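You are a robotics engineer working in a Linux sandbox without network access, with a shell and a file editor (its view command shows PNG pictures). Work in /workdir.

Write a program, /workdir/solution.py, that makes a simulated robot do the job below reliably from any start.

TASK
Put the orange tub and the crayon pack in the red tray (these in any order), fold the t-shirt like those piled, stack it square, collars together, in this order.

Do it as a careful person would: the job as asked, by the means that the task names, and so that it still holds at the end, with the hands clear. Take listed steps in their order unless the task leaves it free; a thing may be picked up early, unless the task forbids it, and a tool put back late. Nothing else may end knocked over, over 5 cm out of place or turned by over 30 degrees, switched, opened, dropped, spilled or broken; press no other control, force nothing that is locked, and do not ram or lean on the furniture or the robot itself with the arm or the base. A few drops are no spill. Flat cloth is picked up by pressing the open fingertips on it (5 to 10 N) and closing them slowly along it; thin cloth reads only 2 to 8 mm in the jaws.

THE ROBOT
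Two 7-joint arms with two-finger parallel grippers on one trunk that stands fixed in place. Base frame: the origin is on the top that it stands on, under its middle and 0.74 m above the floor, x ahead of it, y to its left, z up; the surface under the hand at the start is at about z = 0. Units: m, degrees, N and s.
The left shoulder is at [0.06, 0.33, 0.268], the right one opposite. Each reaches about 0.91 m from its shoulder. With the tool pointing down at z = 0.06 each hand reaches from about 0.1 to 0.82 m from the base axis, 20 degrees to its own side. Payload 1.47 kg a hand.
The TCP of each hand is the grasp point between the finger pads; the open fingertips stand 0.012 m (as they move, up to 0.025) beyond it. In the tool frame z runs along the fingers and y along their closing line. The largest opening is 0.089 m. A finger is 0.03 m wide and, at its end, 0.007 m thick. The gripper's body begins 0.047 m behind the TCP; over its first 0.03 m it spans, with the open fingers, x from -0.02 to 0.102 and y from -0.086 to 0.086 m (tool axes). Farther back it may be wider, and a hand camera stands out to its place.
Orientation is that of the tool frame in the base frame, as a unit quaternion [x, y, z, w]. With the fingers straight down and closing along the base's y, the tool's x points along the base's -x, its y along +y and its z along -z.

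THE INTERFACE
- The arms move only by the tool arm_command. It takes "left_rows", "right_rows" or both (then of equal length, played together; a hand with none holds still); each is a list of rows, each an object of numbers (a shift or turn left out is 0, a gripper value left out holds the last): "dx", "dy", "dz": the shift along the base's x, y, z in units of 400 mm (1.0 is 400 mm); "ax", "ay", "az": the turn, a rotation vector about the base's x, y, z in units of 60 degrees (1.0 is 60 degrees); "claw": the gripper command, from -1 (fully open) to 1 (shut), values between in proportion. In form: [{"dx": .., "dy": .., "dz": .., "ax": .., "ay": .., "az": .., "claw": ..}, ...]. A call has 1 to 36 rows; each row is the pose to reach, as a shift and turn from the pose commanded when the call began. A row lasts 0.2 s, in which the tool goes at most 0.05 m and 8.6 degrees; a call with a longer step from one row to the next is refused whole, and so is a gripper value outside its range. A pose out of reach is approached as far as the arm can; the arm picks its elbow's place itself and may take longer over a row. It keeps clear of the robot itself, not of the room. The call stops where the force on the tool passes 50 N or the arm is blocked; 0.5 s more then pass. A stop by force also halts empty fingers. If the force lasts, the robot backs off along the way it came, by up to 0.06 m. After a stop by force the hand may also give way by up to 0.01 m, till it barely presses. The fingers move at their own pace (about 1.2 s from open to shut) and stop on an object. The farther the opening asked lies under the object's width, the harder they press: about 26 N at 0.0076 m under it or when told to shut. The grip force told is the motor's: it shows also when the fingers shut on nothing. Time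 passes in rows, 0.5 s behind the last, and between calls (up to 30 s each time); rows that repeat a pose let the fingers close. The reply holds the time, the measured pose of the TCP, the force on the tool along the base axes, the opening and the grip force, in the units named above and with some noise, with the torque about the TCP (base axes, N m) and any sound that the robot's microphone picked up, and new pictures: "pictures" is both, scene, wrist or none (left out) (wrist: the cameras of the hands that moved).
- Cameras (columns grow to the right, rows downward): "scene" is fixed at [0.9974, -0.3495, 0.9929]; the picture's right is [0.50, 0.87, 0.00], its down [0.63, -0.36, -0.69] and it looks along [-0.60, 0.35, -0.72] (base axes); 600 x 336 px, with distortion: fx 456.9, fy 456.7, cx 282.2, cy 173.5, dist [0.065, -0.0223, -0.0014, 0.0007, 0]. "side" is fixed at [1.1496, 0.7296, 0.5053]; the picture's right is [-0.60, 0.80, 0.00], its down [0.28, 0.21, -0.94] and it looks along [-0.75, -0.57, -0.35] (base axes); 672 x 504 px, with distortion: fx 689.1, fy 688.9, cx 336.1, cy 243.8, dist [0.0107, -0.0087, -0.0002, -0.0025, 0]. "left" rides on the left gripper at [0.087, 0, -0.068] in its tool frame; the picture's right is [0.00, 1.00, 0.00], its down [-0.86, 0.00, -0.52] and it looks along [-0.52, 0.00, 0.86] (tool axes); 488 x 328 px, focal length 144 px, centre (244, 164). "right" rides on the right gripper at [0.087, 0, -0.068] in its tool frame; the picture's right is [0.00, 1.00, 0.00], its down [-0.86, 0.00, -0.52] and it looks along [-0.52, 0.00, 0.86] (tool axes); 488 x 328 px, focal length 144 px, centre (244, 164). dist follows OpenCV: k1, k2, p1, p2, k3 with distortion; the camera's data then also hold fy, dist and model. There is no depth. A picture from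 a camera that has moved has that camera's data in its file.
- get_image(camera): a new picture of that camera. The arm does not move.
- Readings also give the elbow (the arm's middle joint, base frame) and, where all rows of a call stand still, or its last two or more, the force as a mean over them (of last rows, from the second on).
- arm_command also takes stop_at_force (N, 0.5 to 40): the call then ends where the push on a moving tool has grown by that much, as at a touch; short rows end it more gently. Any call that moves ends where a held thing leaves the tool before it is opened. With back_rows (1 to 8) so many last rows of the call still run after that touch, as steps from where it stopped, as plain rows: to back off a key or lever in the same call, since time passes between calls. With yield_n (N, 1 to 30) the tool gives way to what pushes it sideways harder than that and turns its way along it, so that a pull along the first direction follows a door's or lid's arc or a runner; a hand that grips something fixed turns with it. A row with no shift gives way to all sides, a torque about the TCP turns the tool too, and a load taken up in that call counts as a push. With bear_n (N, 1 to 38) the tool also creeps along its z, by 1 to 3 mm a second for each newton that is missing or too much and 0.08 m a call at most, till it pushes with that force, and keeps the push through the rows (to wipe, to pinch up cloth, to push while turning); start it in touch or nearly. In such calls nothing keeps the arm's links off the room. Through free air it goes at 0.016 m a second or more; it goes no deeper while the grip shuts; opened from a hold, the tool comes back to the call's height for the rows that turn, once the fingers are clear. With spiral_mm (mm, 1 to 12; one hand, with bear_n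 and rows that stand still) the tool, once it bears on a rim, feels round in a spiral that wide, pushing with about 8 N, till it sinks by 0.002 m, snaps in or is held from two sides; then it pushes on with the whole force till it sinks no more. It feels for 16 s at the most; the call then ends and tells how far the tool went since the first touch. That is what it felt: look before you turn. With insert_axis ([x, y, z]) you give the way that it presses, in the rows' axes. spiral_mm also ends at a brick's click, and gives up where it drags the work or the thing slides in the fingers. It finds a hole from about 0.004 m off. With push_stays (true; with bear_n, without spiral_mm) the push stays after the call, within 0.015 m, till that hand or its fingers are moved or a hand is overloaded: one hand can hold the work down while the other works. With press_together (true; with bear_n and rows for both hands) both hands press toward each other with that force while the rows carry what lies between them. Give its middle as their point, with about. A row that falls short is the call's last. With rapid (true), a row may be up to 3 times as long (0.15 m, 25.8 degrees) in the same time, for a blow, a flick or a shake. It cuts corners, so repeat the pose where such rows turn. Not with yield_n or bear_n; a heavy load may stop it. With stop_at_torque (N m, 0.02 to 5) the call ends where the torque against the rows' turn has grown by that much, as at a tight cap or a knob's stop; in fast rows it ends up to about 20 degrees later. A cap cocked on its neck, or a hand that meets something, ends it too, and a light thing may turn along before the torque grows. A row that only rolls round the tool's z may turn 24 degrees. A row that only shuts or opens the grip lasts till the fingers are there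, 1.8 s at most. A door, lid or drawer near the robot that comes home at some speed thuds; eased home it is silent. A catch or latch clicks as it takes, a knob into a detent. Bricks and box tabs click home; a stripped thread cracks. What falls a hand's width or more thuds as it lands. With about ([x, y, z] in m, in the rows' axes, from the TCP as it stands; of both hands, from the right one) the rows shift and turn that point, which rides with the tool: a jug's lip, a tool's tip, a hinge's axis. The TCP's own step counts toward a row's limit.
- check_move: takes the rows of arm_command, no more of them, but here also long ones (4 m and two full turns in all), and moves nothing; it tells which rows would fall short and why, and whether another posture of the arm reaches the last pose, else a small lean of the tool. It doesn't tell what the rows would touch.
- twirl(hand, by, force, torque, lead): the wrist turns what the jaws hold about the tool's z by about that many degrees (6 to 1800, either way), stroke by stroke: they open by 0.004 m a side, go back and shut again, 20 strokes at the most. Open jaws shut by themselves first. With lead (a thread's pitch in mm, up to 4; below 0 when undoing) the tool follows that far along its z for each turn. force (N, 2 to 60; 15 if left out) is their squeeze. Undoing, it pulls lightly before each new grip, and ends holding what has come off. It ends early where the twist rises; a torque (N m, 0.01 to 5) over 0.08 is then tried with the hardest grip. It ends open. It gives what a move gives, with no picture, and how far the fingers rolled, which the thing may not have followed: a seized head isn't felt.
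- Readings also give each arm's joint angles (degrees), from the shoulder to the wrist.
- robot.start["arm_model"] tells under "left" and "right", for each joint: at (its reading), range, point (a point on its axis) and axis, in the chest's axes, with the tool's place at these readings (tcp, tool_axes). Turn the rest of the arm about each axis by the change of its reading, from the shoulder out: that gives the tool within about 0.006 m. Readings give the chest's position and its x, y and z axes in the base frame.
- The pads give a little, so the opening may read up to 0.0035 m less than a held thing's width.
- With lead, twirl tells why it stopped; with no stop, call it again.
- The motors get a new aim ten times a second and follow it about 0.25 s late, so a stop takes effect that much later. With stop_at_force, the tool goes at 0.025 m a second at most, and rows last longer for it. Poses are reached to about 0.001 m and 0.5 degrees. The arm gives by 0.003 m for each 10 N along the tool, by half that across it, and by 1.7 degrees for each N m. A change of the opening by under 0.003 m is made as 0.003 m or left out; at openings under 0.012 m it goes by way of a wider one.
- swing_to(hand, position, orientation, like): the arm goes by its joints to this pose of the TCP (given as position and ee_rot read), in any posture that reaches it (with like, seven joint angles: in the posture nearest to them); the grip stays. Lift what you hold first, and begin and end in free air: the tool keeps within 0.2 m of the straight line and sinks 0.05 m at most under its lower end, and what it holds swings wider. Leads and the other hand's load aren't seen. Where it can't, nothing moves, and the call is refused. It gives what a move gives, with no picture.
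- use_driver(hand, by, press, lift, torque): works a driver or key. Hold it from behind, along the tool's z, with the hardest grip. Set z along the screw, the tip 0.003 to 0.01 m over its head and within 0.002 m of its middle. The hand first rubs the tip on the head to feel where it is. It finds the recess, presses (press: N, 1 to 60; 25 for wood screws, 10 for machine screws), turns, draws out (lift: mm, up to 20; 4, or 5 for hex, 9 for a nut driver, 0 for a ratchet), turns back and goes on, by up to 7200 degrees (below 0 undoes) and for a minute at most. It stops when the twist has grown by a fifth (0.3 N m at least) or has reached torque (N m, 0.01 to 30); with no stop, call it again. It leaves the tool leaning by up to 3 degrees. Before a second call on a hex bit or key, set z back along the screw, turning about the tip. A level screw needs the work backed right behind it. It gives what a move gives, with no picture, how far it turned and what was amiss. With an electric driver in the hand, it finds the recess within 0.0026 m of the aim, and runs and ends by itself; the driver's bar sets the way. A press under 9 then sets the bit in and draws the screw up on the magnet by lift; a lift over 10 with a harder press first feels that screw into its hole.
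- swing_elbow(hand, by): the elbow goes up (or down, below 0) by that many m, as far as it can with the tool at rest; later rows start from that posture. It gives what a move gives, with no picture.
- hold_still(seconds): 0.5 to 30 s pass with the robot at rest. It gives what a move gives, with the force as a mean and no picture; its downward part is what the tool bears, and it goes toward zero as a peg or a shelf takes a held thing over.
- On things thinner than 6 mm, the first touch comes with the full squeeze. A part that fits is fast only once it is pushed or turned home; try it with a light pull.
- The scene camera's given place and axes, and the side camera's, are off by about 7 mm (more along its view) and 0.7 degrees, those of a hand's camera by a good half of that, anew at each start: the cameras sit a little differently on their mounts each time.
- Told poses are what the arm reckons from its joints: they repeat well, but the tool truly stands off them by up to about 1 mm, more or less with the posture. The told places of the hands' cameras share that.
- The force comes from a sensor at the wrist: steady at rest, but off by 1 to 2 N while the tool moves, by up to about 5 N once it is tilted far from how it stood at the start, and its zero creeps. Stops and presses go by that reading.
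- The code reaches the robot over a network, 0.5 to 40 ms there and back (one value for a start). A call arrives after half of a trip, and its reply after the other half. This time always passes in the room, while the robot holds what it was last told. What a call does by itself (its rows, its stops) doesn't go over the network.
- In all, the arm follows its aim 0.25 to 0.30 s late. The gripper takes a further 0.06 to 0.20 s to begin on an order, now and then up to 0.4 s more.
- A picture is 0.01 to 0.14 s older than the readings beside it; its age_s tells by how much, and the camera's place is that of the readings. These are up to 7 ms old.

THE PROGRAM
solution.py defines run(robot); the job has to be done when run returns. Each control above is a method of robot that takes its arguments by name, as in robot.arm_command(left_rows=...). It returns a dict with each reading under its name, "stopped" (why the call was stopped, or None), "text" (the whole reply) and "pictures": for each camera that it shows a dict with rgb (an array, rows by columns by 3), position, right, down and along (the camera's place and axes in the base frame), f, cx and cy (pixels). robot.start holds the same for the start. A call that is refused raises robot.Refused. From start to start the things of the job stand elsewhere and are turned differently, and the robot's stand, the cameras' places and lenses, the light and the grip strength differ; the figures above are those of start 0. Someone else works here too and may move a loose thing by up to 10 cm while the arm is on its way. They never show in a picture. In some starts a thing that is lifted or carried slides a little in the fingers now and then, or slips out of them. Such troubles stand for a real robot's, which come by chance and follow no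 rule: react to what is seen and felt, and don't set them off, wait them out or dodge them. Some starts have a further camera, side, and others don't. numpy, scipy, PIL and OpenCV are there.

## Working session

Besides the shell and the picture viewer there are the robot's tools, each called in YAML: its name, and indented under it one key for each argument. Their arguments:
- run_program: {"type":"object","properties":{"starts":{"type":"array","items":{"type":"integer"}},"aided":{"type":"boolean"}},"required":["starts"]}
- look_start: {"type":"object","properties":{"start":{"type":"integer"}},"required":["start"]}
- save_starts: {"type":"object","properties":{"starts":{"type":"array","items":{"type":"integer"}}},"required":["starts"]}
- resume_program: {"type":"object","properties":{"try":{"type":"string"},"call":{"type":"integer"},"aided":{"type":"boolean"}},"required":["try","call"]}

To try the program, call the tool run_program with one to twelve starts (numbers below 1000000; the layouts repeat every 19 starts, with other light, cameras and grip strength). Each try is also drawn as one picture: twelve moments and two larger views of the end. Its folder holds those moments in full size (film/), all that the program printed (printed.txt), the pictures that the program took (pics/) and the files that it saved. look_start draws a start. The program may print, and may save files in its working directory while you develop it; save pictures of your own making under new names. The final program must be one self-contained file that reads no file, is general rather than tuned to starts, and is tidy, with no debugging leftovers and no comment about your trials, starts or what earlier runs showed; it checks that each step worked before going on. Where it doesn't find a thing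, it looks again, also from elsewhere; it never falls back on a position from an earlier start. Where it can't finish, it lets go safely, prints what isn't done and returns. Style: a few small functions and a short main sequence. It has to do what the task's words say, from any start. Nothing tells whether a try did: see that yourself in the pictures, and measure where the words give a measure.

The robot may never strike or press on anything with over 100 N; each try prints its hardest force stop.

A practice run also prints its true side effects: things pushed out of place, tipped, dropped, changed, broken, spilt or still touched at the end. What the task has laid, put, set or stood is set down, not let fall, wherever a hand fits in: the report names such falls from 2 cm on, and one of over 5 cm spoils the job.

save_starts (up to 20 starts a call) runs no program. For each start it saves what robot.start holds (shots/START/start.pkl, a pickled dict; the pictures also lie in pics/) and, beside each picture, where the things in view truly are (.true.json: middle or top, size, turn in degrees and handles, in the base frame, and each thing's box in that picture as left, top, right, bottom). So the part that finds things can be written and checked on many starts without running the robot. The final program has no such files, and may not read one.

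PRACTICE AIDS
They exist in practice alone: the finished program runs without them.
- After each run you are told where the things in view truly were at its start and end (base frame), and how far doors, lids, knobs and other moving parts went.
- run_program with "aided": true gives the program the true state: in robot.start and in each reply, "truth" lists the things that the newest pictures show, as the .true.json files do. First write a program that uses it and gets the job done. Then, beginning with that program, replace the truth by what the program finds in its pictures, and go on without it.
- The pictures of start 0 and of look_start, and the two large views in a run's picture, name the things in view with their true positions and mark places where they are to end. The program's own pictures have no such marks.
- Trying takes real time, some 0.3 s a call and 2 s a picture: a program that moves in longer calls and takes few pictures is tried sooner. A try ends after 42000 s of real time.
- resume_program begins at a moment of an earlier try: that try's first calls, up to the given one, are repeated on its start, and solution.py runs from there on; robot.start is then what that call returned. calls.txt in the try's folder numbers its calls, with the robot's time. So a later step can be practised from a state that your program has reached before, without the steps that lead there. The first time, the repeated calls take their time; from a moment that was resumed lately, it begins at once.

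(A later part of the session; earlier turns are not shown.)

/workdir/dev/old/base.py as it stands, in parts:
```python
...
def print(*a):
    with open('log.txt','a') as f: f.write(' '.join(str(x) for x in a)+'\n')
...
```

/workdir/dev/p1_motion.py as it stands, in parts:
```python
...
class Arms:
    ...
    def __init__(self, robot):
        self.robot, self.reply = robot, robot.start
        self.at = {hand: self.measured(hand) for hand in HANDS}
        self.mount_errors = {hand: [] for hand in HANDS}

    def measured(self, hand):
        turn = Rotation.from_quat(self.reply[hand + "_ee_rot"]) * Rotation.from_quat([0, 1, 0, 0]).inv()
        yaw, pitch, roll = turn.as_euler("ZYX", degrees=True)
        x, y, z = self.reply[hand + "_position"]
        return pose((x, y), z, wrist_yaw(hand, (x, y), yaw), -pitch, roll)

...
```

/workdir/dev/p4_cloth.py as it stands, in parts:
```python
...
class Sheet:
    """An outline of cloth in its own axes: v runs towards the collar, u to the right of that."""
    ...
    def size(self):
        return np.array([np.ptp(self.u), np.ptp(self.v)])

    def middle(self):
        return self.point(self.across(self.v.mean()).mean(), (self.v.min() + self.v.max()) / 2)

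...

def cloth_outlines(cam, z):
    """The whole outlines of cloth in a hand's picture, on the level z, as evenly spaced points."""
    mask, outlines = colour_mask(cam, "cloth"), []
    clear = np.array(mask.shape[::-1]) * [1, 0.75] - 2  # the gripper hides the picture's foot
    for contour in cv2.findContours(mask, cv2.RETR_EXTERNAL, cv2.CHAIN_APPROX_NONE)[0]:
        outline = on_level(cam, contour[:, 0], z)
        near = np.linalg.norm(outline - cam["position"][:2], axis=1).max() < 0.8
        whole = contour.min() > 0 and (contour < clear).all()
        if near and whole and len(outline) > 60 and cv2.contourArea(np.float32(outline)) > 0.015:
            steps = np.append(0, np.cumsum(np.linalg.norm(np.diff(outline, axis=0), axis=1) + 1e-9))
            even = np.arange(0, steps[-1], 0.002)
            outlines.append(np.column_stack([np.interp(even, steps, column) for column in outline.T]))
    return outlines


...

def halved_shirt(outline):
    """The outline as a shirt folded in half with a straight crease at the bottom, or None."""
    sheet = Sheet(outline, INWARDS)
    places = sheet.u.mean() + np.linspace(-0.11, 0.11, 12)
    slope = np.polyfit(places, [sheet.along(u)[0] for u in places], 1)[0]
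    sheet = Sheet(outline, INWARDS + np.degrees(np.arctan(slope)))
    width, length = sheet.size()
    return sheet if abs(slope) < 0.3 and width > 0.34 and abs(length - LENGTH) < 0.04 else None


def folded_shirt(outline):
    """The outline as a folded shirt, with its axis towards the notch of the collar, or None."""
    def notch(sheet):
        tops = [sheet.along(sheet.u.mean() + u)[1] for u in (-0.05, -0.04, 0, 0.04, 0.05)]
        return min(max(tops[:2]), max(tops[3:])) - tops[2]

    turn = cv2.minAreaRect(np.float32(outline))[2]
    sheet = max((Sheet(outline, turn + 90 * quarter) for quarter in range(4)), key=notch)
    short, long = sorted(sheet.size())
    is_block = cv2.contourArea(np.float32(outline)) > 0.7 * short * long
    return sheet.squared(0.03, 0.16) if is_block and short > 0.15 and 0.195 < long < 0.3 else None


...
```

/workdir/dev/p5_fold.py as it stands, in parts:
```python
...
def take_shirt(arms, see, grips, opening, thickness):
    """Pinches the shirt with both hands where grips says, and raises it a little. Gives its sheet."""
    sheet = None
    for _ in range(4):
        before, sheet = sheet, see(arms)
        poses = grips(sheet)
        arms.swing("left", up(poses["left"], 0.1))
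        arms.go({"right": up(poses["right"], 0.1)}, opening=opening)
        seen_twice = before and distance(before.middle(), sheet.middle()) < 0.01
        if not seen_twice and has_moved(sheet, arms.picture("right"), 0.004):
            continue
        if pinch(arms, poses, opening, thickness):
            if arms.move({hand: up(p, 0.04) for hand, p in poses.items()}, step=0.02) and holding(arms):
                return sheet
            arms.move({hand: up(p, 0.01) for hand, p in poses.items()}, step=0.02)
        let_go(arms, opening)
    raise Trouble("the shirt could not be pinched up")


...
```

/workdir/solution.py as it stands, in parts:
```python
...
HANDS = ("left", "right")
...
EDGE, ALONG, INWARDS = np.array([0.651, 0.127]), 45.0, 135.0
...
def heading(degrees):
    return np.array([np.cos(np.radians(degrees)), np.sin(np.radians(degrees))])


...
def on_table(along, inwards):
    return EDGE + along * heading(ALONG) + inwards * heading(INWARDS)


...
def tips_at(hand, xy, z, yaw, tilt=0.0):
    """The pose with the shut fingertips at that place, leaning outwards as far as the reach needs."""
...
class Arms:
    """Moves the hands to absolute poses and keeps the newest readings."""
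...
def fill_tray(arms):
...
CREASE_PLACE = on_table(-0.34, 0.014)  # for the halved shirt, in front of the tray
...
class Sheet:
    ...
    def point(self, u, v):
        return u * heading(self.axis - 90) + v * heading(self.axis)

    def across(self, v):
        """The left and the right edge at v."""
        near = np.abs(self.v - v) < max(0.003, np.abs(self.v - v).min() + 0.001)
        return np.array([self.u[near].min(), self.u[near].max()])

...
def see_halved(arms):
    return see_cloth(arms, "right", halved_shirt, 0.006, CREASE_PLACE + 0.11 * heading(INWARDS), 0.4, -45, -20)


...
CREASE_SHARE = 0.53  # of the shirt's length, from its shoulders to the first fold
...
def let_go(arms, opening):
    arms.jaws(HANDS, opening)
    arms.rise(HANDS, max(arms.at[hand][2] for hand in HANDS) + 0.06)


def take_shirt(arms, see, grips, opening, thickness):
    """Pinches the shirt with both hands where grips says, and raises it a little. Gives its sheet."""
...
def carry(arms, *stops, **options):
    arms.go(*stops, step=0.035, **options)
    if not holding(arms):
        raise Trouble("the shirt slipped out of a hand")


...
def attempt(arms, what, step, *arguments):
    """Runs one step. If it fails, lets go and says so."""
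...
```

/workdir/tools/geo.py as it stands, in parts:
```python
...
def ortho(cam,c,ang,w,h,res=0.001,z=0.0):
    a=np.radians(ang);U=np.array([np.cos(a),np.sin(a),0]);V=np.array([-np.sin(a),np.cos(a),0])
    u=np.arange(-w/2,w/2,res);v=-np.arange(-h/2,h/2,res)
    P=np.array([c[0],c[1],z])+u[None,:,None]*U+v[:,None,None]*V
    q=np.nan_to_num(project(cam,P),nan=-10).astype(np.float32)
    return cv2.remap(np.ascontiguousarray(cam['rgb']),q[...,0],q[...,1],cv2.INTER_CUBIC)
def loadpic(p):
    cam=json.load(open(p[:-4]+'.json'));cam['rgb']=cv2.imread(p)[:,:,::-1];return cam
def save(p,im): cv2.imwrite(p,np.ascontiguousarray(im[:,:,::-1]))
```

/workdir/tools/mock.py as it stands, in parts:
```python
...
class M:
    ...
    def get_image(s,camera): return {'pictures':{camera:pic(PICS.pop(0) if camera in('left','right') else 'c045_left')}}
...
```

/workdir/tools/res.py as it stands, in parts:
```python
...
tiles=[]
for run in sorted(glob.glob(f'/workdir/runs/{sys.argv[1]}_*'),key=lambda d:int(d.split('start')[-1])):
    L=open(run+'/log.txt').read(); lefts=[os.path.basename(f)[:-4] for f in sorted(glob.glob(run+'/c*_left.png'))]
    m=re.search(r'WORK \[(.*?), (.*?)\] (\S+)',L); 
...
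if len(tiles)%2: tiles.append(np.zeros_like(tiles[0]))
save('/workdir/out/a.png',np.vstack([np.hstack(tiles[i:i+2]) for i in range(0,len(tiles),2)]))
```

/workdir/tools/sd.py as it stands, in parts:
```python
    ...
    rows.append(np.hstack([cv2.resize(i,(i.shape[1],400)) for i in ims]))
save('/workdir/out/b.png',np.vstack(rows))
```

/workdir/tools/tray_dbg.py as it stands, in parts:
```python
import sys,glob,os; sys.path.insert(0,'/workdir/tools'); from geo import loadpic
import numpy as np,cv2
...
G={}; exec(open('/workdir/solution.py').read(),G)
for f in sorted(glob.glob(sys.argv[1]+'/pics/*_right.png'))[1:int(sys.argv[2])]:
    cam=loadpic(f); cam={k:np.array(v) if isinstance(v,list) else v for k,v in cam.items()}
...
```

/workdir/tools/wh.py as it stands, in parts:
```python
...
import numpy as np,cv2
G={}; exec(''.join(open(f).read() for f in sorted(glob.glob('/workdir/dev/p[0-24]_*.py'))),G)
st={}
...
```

```bash
cd /workdir; cat > tools/fres.py <<'E'
# fres.py RUN... : ortho views (pile before | stack at work place | stack at home) and measures, from pics/
import sys,os,glob; sys.path.insert(0,'/workdir/tools'); from geo import *
G={}; exec(''.join(open(f).read() for f in sorted(glob.glob('/workdir/dev/p[0-24]_*.py'))),G)
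hd=G['heading']; Sheet=G['Sheet']
def load(f,errs):
    cam=loadpic(f); cam={k:np.array(v) if isinstance(v,list) else v for k,v in cam.items()}
    e=np.median(errs,0); cam['position']=cam['position']+e@np.array([cam['right'],cam['down'],cam['along']]); return cam
def find(cam,z):
    r=[s for s in map(G['folded_shirt'],G['cloth_outlines'](cam,z)) if s]
    return min(r,key=lambda s:G['distance'](s.middle(),cam['position'])) if r else None
def tile(cam,c,a,z,txt,box=None):
    im=ortho(cam,c,a-90,0.3,0.3,0.001,z)[:300,:300]; im=np.clip(im*(215/np.percentile(im.max(2),90)),0,255).astype(np.uint8).copy()
    if box: cv2.rectangle(im,(150-94,150-114),(150+94,150+114),(255,255,0),1)
    cv2.putText(im,txt,(3,14),0,0.5,(255,0,0),1); return im
tiles=[]
for run in sorted([d for r in sys.argv[1:] for d in glob.glob(f'/workdir/runs/{r}_*') if os.path.exists(d+'/calls.txt')],key=lambda d:int(d.split('start')[-1])):
    s=run.split('start')[-1]; P=sorted(glob.glob(run+'/pics/*_*.png')); L=[f for f in P if f.endswith('left.png')][1:]
    lastR=[f for f in P if f.endswith('right.png')][-1]
    errs=[e for e in (G['mount_error']({k:np.array(v) if isinstance(v,list) else v for k,v in loadpic(f).items()}) for f in L) if e is not None] or [np.zeros(3)]
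    bef=[f for f in L if f<lastR]; aft=[f for f in L if f>lastR]
    if not aft: print(s,'no stack'); continue
    pile=find(load(bef[-1],errs),0.035); home=find(load(bef[2],errs),0.035); c1=load(aft[0],errs); c2=load(aft[-1],errs); st=find(c1,0.058); fin=find(c2,0.055)
    o=Sheet(st.outline-pile.middle(),pile.axis)
    print(s.rjust(4),'pile',(pile.size()*1e3).round(),'stack u %4.0f %4.0f v %4.0f %4.0f'%tuple(1e3*np.array([o.u.min(),o.u.max(),o.v.min(),o.v.max()])),'size',(o.size()*1e3).round(),'| end size',(fin.size()*1e3).round(),'home off %.0f mm %.0f deg'%(1e3*G['distance'](fin.middle(),home.middle()),G['wrap'](fin.axis-home.axis)),'pics',len(bef),len(aft))
    tiles.append(np.hstack([tile(c1,pile.middle(),pile.axis,0.058,s,True),tile(c2,fin.middle(),fin.axis,0.055,s+' end')]))
while len(tiles)%3: tiles.append(np.zeros_like(tiles[0]))
save('/workdir/out/a.png',np.vstack([np.hstack(tiles[i:i+3]) for i in range(0,len(tiles),3)]))
E
python3 tools/fres.py 026
```

```text
  50 pile [180. 218.] stack u  -90   99 v -114  112 size [189. 226.] | end size [190. 230.] home off 5 mm -0 deg pics 4 3
  51 pile [179. 216.] stack u  -87   99 v -119  110 size [186. 229.] | end size [188. 231.] home off 4 mm -1 deg pics 4 3
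  53 pile [180. 219.] stack u  -91   98 v -113  115 size [189. 228.] | end size [191. 230.] home off 4 mm 0 deg pics 4 3
  54 pile [180. 216.] stack u  -92   98 v -109  124 size [190. 233.] | end size [194. 240.] home off 5 mm 1 deg pics 4 3
  55 pile [180. 218.] stack u  -87   99 v -116  118 size [186. 234.] | end size [184. 237.] home off 8 mm -0 deg pics 4 3
  56 pile [180. 218.] stack u  -92   96 v -116  115 size [188. 230.] | end size [187. 239.] home off 3 mm 1 deg pics 4 3
  58 pile [180. 217.] stack u  -91  101 v -114  119 size [192. 233.] | end size [193. 238.] home off 7 mm 1 deg pics 4 3
  59 pile [179. 218.] stack u  -89   98 v -109  122 size [187. 231.] | end size [192. 233.] home off 5 mm 1 deg pics 7 3
  61 pile [185. 216.] stack u  -95  100 v -108  114 size [195. 222.] | end size [197. 225.] home off 3 mm -3 deg pics 4 3
  66 pile [180. 218.] stack u  -88   99 v -113  113 size [188. 227.] | end size [190. 231.] home off 10 mm 0 deg pics 5 3
  67 pile [180. 217.] stack u  -93   99 v -112  116 size [192. 227.] | end size [194. 233.] home off 6 mm -0 deg pics 4 3
  68 pile [179. 216.] stack u  -88   98 v -114  117 size [186. 230.] | end size [187. 235.] home off 10 mm 2 deg pics 5 3
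```

View /workdir/out/a.png

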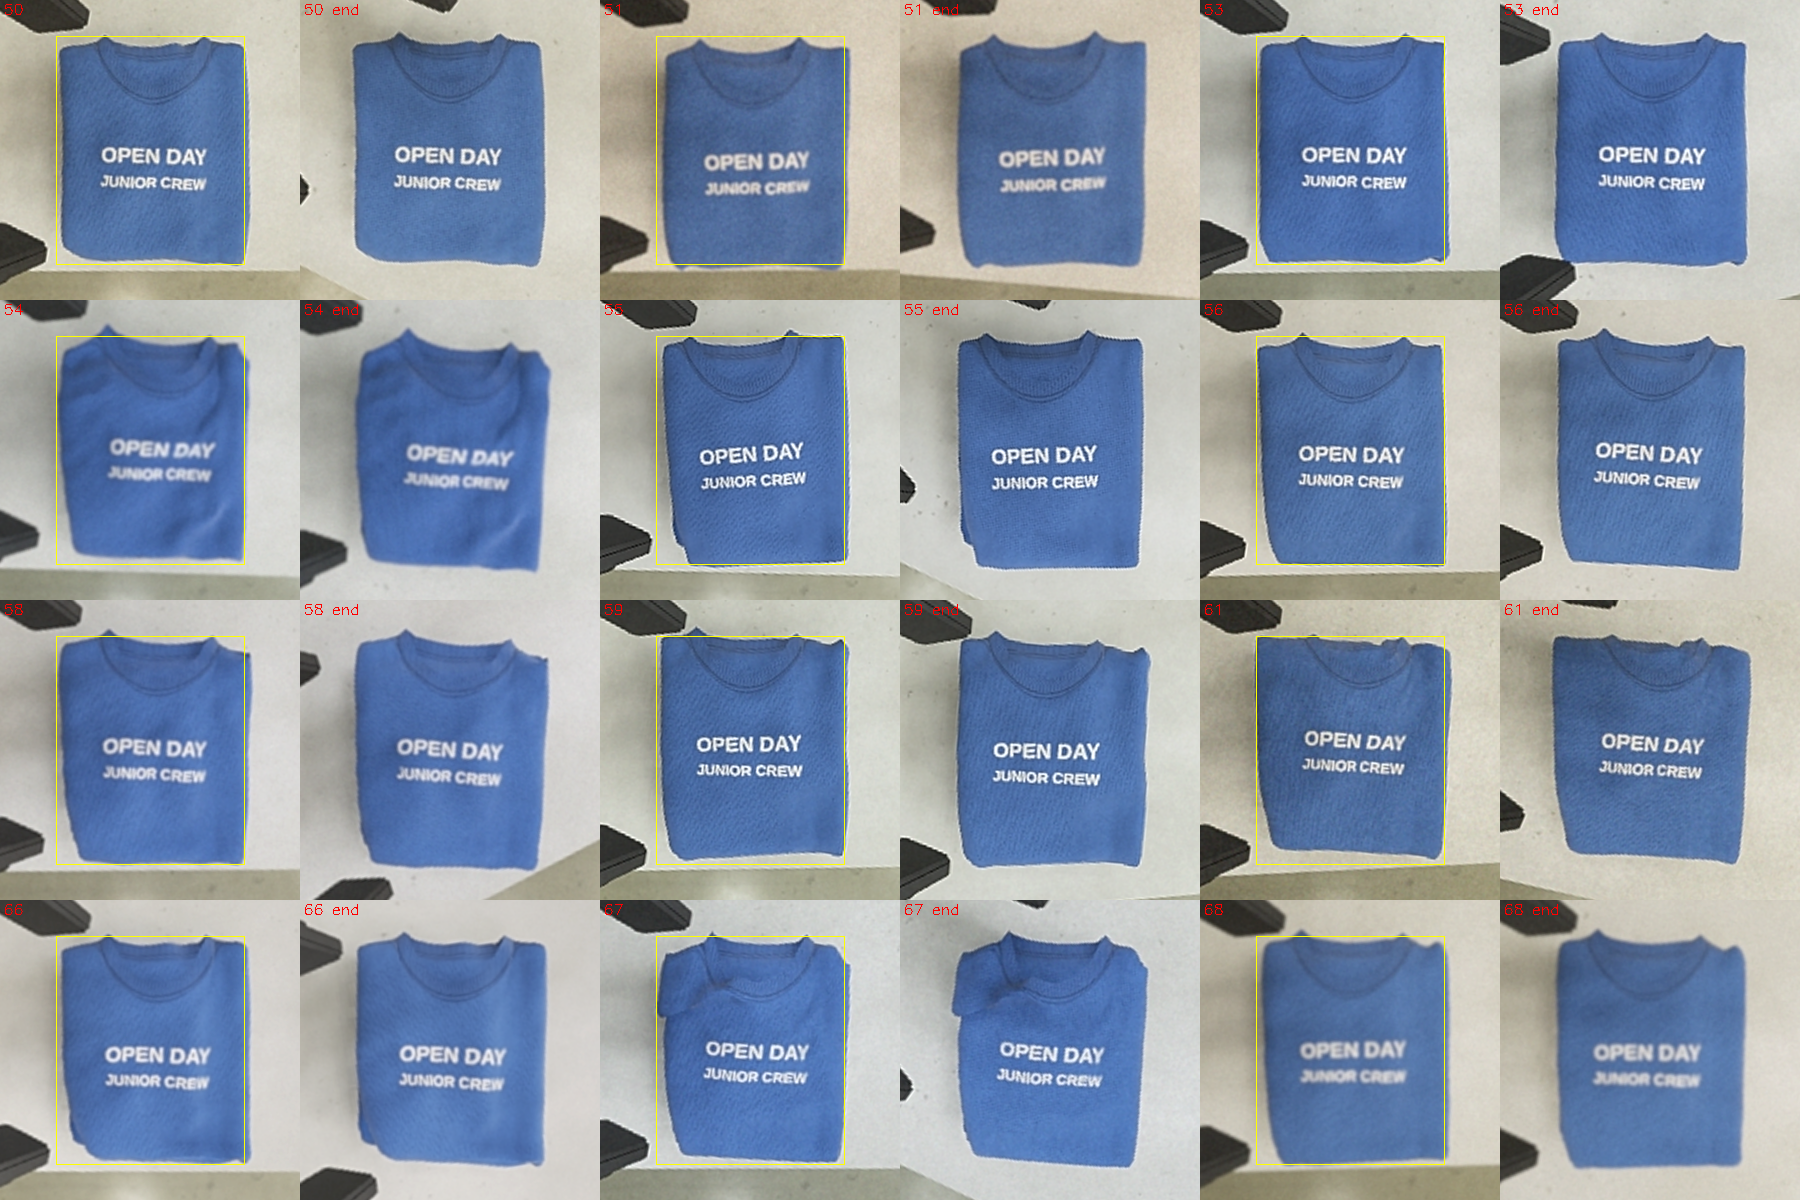

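```bash
cd /workdir; cat > tools/fhal.py <<'E'
import sys,os,glob; sys.path.insert(0,'/workdir/tools'); from geo import *
G={}; exec(''.join(open(f).read() for f in sorted(glob.glob('/workdir/dev/p[0-24]_*.py'))),G)
tiles=[]
for run in sorted([d for d in glob.glob(f'/workdir/runs/{sys.argv[1]}_*') if os.path.exists(d+'/calls.txt')],key=lambda d:int(d.split('start')[-1])):
    s=run.split('start')[-1]
    if sys.argv[2:] and s not in sys.argv[2:]: continue
    for f in sorted(glob.glob(run+'/pics/*_right.png'))[::-1]:
        cam=loadpic(f); cam={k:np.array(v) if isinstance(v,list) else v for k,v in cam.items()}
        if cam['position'][2]<0.35: continue
        e=G['mount_error'](cam); cam['position']=cam['position']+(e if e is not None else np.zeros(3))@np.array([cam['right'],cam['down'],cam['along']])
        h=[x for x in map(G['halved_shirt'],G['cloth_outlines'](cam,0.006)) if x]
        if h:
            h=h[0]; im=ortho(cam,h.middle(),h.axis-90,0.56,0.28,0.001,0.006)[:280,:560]; im=np.clip(im*(215/np.percentile(im.max(2),90)),0,255).astype(np.uint8).copy()
            cv2.putText(im,f'{s} {h.axis:.1f} {h.size().round(3)}',(3,14),0,0.5,(255,0,0),1); tiles.append(im); break
while len(tiles)%3: tiles.append(np.zeros_like(tiles[0]))
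save('/workdir/out/b.png',np.vstack([np.hstack(tiles[i:i+3]) for i in range(0,len(tiles),3)]))
E
python3 tools/fhal.py 026; for s in 50 54 67 61; do echo $s; awk '{printf "%s:%s:%s ",$1,$2,substr($4,1,3)}' runs/026_start$s/calls.txt | cut -d' ' -f76-112; done; ls runs/026_start67/film
```

```text
50
76:106.8:swi 77:109.2:arm 78:109.3:get 79:111.0:swi 80:116.2:arm 81:116.2:get 82:117.7:arm 83:118.5:arm 84:119.2:arm 85:121.5:arm 86:122.6:arm 87:127.7:arm 88:131.3:arm 89:133.0:arm 90:134.2:arm 91:135.5:arm 92:136.2:arm 93:140.9:arm 94:144.1:swi 95:145.2:arm 96:148.0:arm 97:149.1:arm 98:150.2:arm 99:152.6:arm 100:153.7:arm 101:155.0:arm 102:157.3:arm 103:158.5:arm 104:160.0:arm 105:160.7:arm 106:162.1:swi 107:163.1:arm 108:163.1:get 109:163.8:arm 110:164.6:arm 111:165.3:swi 112:166.3:arm
54
76:109.1:arm 77:109.1:get 78:110.7:swi 79:115.9:arm 80:115.9:get 81:117.5:arm 82:118.2:arm 83:119.0:arm 84:121.6:arm 85:122.7:arm 86:127.7:arm 87:131.3:arm 88:133.3:arm 89:134.6:arm 90:135.9:arm 91:136.7:arm 92:140.6:arm 93:143.7:swi 94:144.9:arm 95:147.6:arm 96:148.7:arm 97:149.7:arm 98:152.0:arm 99:153.2:arm 100:154.3:arm 101:156.7:arm 102:157.9:arm 103:158.6:arm 104:159.4:arm 105:160.8:swi 106:161.7:arm 107:161.8:get 108:162.6:arm 109:163.3:arm 110:164.1:swi 111:165.0:arm 112:165.1:get
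67
76:109.8:swi 77:112.1:arm 78:112.2:get 79:113.9:swi 80:119.0:arm 81:119.0:get 82:120.6:arm 83:121.5:arm 84:122.2:arm 85:128.0:arm 86:129.1:arm 87:134.3:arm 88:138.0:arm 89:139.9:arm 90:141.1:arm 91:142.2:arm 92:143.0:arm 93:146.9:arm 94:150.0:swi 95:151.1:arm 96:153.8:arm 97:154.9:arm 98:156.0:arm 99:158.3:arm 100:159.5:arm 101:161.4:arm 102:163.8:arm 103:165.7:arm 104:166.4:arm 105:167.2:arm 106:168.5:swi 107:169.5:arm 108:169.5:get 109:170.3:arm 110:171.0:arm 111:171.8:swi 112:172.7:arm
61
76:113.5:swi 77:115.8:arm 78:115.8:get 79:117.4:swi 80:122.6:arm 81:122.6:get 82:124.2:arm 83:124.9:arm 84:125.7:arm 85:126.4:arm 86:132.2:arm 87:134.6:arm 88:135.3:arm 89:136.1:arm 90:136.8:arm 91:137.6:arm 92:139.9:arm 93:141.2:arm 94:146.3:arm 95:149.8:arm 96:151.6:arm 97:152.9:arm 98:154.2:arm 99:155.0:arm 100:159.2:arm 101:162.3:swi 102:163.5:arm 103:165.8:arm 104:167.0:arm 105:168.1:arm 106:170.4:arm 107:171.6:arm 108:173.5:arm 109:175.8:arm 110:177.7:arm 111:178.5:arm 112:179.2:arm
00_0s.png
01_12s.png
02_29s.png
03_41s.png
04_64s.png
05_75s.png
06_93s.png
07_107s.png
08_128s.png
09_147s.png
10_173s.png
11_193s.png
```

View /workdir/out/b.png

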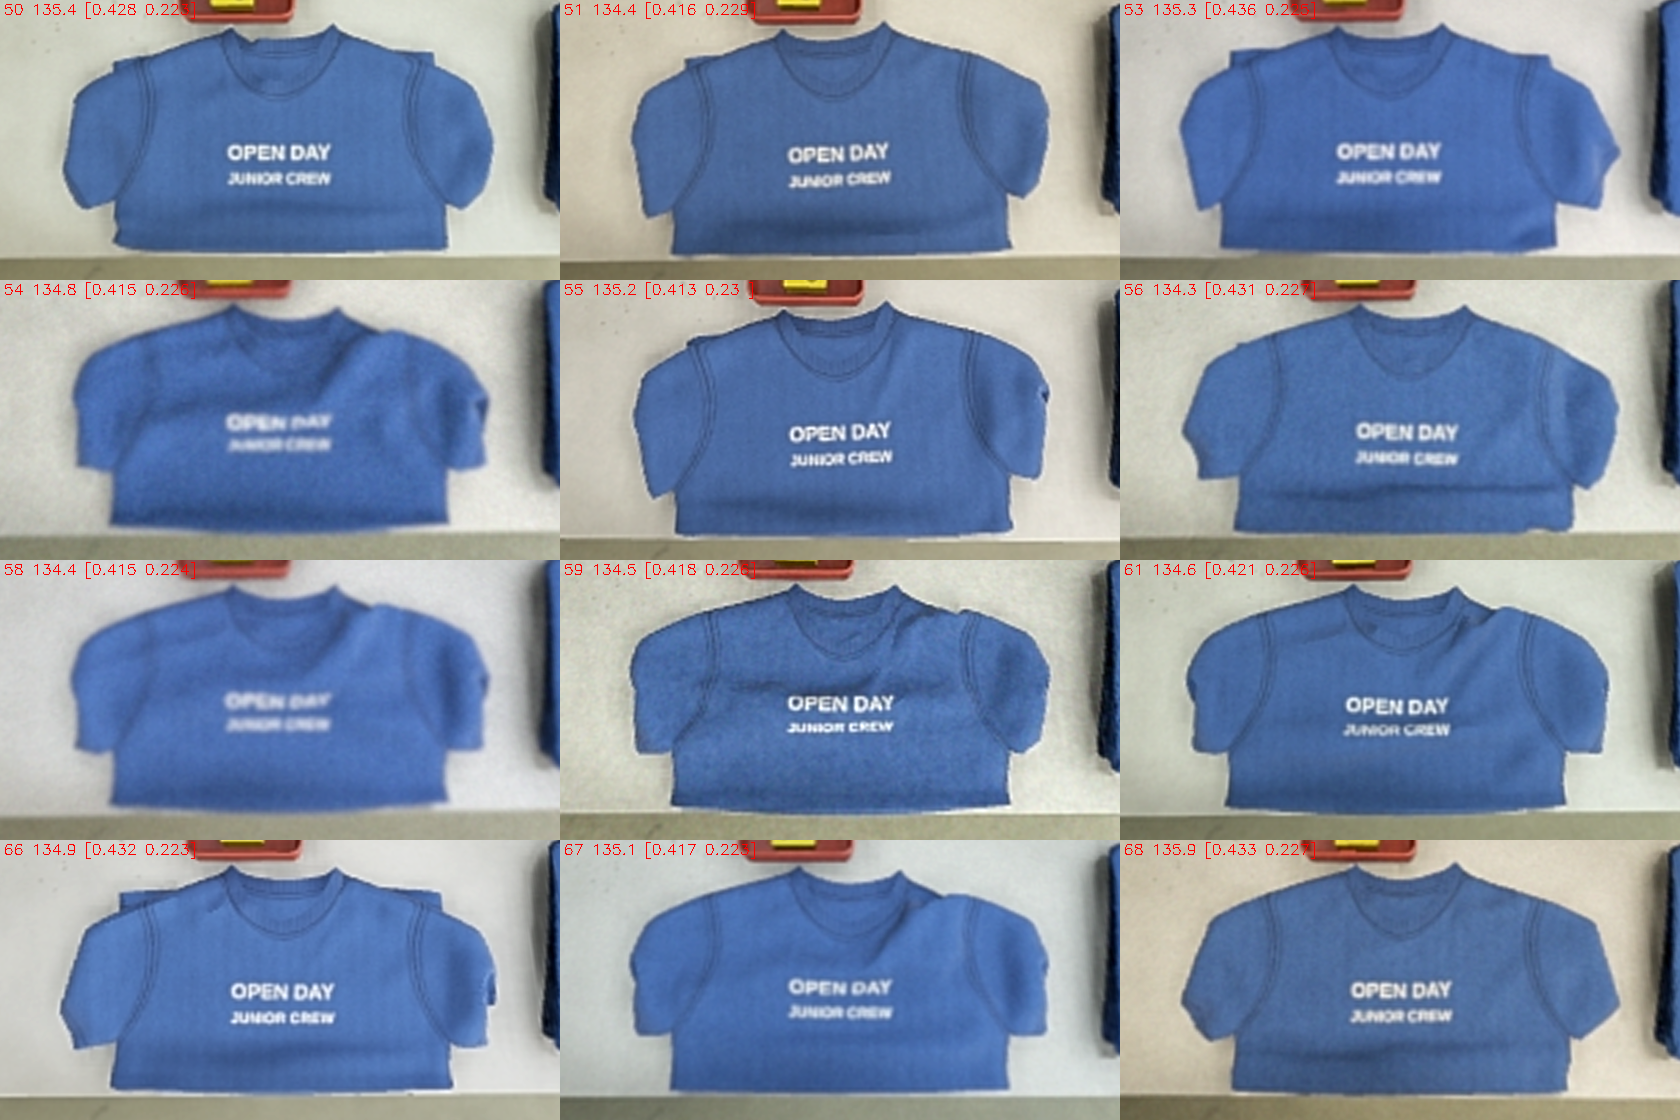

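```bash
cd /workdir; python3 tools/fhal.py 021; python3 - <<'E'
import cv2
im=cv2.imread('/workdir/out/b.png'); cv2.imwrite('/workdir/out/b.png',cv2.resize(im,None,fx=0.75,fy=0.75,interpolation=cv2.INTER_AREA))
E
```

```text
(no output)
```

View /workdir/out/b.png

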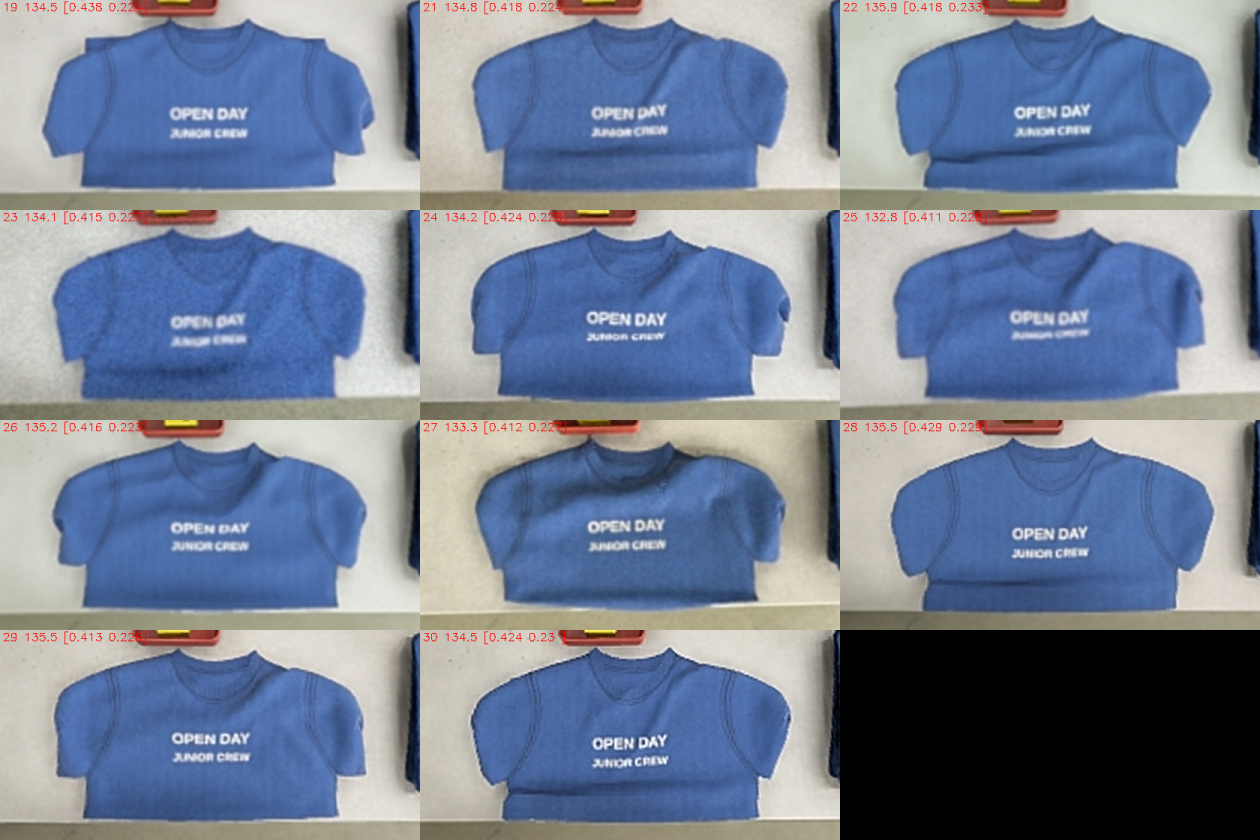

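```bash
cd /workdir; cp solution.py dev/old/solution_026.py; cat > tools/ids.py <<'E'
import glob,json
D={}
for f in glob.glob('/workdir/runs/*/pics/000_scene.json'):
    c=json.load(open(f)); D[round(c['f'],1),round(c['cx'],1)]=int(f.split('start')[-1].split('/')[0])
print('IDS=',D)
E
cat > dev/xbase.py <<'E'

def log(*a):
    with open('log.txt','a') as f: f.write(' '.join(str(np.round(x,4).tolist()) if isinstance(x,(np.ndarray,np.floating,float)) else str(x) for x in a)+'\n')
class Spy:
    def __init__(s,robot): s.r=robot; s.start=robot.start; s.Refused=robot.Refused; s.n=0; s.truth={}; s.note(robot.start)
    def note(s,o):
        for t in (o.get('truth') or []):
            if not(t['name'].startswith('folded') and t['centre'][2]<0.02): s.truth[t['name']]=t
    def __getattr__(s,k):
        def f(**kw):
            o=getattr(s.r,k)(**kw); s.n+=1; s.note(o)
            if k in('arm_command','swing_to'):
                hs=[h for h in HANDS if h+'_rows' in kw or kw.get('hand')==h]
                log(f"[{s.n}] t={o['clock']}",*[f"{h[0].upper()} {np.round(TB(o[h+'_position']),3).tolist()} F{o[h+'_ft_force']} op{o[h+'_opening']}" for h in hs],(o['stopped'] or '')[:100],'SHORT' if 'out of reach' in o['text'] else '')
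            else: log(f"[{s.n}] {k} {kw.get('camera','')}")
            return o
        return f
def TB(p): return np.array([(np.array(p[:2])-EDGE)@heading(ALONG),(np.array(p[:2])-EDGE)@heading(INWARDS),*p[2:3]])
def which(robot):
    c=robot.start['pictures']['scene']; return IDS.get((round(c['f'],1),round(c['cx'],1)))
def watch(arms,*cams):
    for c in cams:
        if c in arms.robot.start['pictures']: arms.robot.get_image(camera=c)
E
cat > dev/x2.py <<'E'

V={'V1':[(0.22,0.31),(0.225,0.215),(0.035,0.025),(0.008,0.011)],
   'V2':[(0.24,0.31),(0.245,0.225),(0.05,0.03),(0.008,0.011)],
   'V3':[(0.21,0.31),(0.215,0.195),(0.04,0.025),(0.003,0.011)],
   'V4':[(0.225,0.31),(0.23,0.2),(0.06,0.03),(0.003,0.011)]}
VAR={4:'V1',23:'V2',42:'V3',61:'V4',10:'V1',29:'V2',48:'V3',67:'V4',8:'V1',27:'V2',35:'V3',54:'V4'}
def fold_in_half(arms):
    def crease(sheet):
        v = sheet.v.max() - CREASE_SHARE * sheet.size()[1]
        return sheet.point(sheet.across(v).mean(), v), np.ptp(sheet.across(v)) / 2 - 0.018
    def hands_at(middle, half, z, axis=INWARDS):
        return {hand: tips_at(hand, middle + side * half * heading(axis - 90), z, axis + 90)
                for hand, side in zip(HANDS, (1, -1))}
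    def over_place(inwards, z):
        return hands_at(CREASE_PLACE + inwards * heading(INWARDS), half, z)
    sheet = take_shirt(arms, see_open, lambda sheet: hands_at(*crease(sheet), 0.002, sheet.axis), 0.03, 0.0027)
    middle, half = crease(sheet)
    half += 0.004  # taut
    carry(arms, hands_at(middle, half, 0.08, sheet.axis), hands_at(middle, half, 0.33, sheet.axis),
          hands_at(on_table(-0.15, 0.17), half, 0.33), over_place(*PATH[0]), rest=2)
    watch(arms,'scene','side'); T=arms.robot.truth['blue t-shirt']; log('HANG',*[TB(q) for q in T['own_corners']],TB(T['neck']))
    carry(arms, *[over_place(*q) for q in PATH[1:]])
    let_go(arms, 0.02)
    see_halved(arms); T=arms.robot.truth['blue t-shirt']; log('HALF',T['top_z'],*[TB(q) for q in T['own_corners'][:2]],TB(T['neck']),arms.robot.truth['red tray']['centre']); watch(arms,'scene','side')
def run(robot):
    global PATH
    s=which(robot); log('VAR',s,VAR[s]); PATH=V[VAR[s]]; arms=Arms(Spy(robot)); fill_tray(arms); attempt(arms,'half',fold_in_half)
E
python3 tools/ids.py > dev/ids.py; python3 -c "
exec(open('/workdir/dev/ids.py').read()); print(sorted(IDS.values()))"; cat dev/p[0-6]_*.py dev/ids.py dev/xbase.py dev/x2.py > solution.py; python3 -m pyflakes solution.py | grep -v redefinition
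```

```text
[2, 9, 10, 12, 14, 15, 18, 21, 22, 23, 24, 26, 27, 31, 32, 33, 34, 36, 37, 40, 42, 53, 54, 55, 58, 59]
python3.13: No module named pyflakes
```

```bash
cd /workdir; cat > tools/ids.py <<'E'
import glob,json,cv2
D={}
for f in sorted(glob.glob('/workdir/runs/0[2-9]*/pics/000_scene.png')+glob.glob('/workdir/runs/019*/pics/000_scene.png')):
    r=f.split('/')[3]
    if r[:3] in ('022','023','024'): continue
    D[int(r.split('start')[-1])]=cv2.imread(f)[:,:,::-1].mean((0,1)).round(2).tolist()+cv2.imread(f.replace('scene','left'))[:,:,::-1].mean((0,1)).round(2).tolist()
print('IDS=',D)
E
python3 - <<'E'
s=open('/workdir/dev/xbase.py').read()
s=s.replace("""    c=robot.start['pictures']['scene']; return IDS.get((round(c['f'],1),round(c['cx'],1)))""","""    k=np.concatenate([np.asarray(robot.start['pictures'][c]['rgb']).mean((0,1)) for c in ('scene','left')]); s=min(VAR,key=lambda s:np.abs(k-IDS[s]).sum()); log('id',s,np.abs(k-IDS[s]).sum()); return s""")
open('/workdir/dev/xbase.py','w').write(s)
E
python3 tools/ids.py > dev/ids.py; python3 -c "
exec(open('/workdir/dev/ids.py').read()); print(sorted(IDS)); print([s for s in (4,23,42,61,10,29,48,67,8,27,35,54) if s not in IDS])"; cat dev/p[0-6]_*.py dev/ids.py dev/xbase.py dev/x2.py > solution.py; python3 -c "exec(open('/workdir/solution.py').read())"
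```

```text
[0, 1, 2, 3, 4, 5, 6, 7, 8, 9, 10, 11, 12, 13, 14, 15, 16, 17, 18, 19, 20, 21, 22, 23, 24, 25, 26, 27, 28, 29, 30, 31, 32, 33, 34, 35, 36, 37, 39, 40, 42, 47, 48, 50, 51, 53, 54, 55, 56, 58, 59, 61, 66, 67, 68]
[]
```

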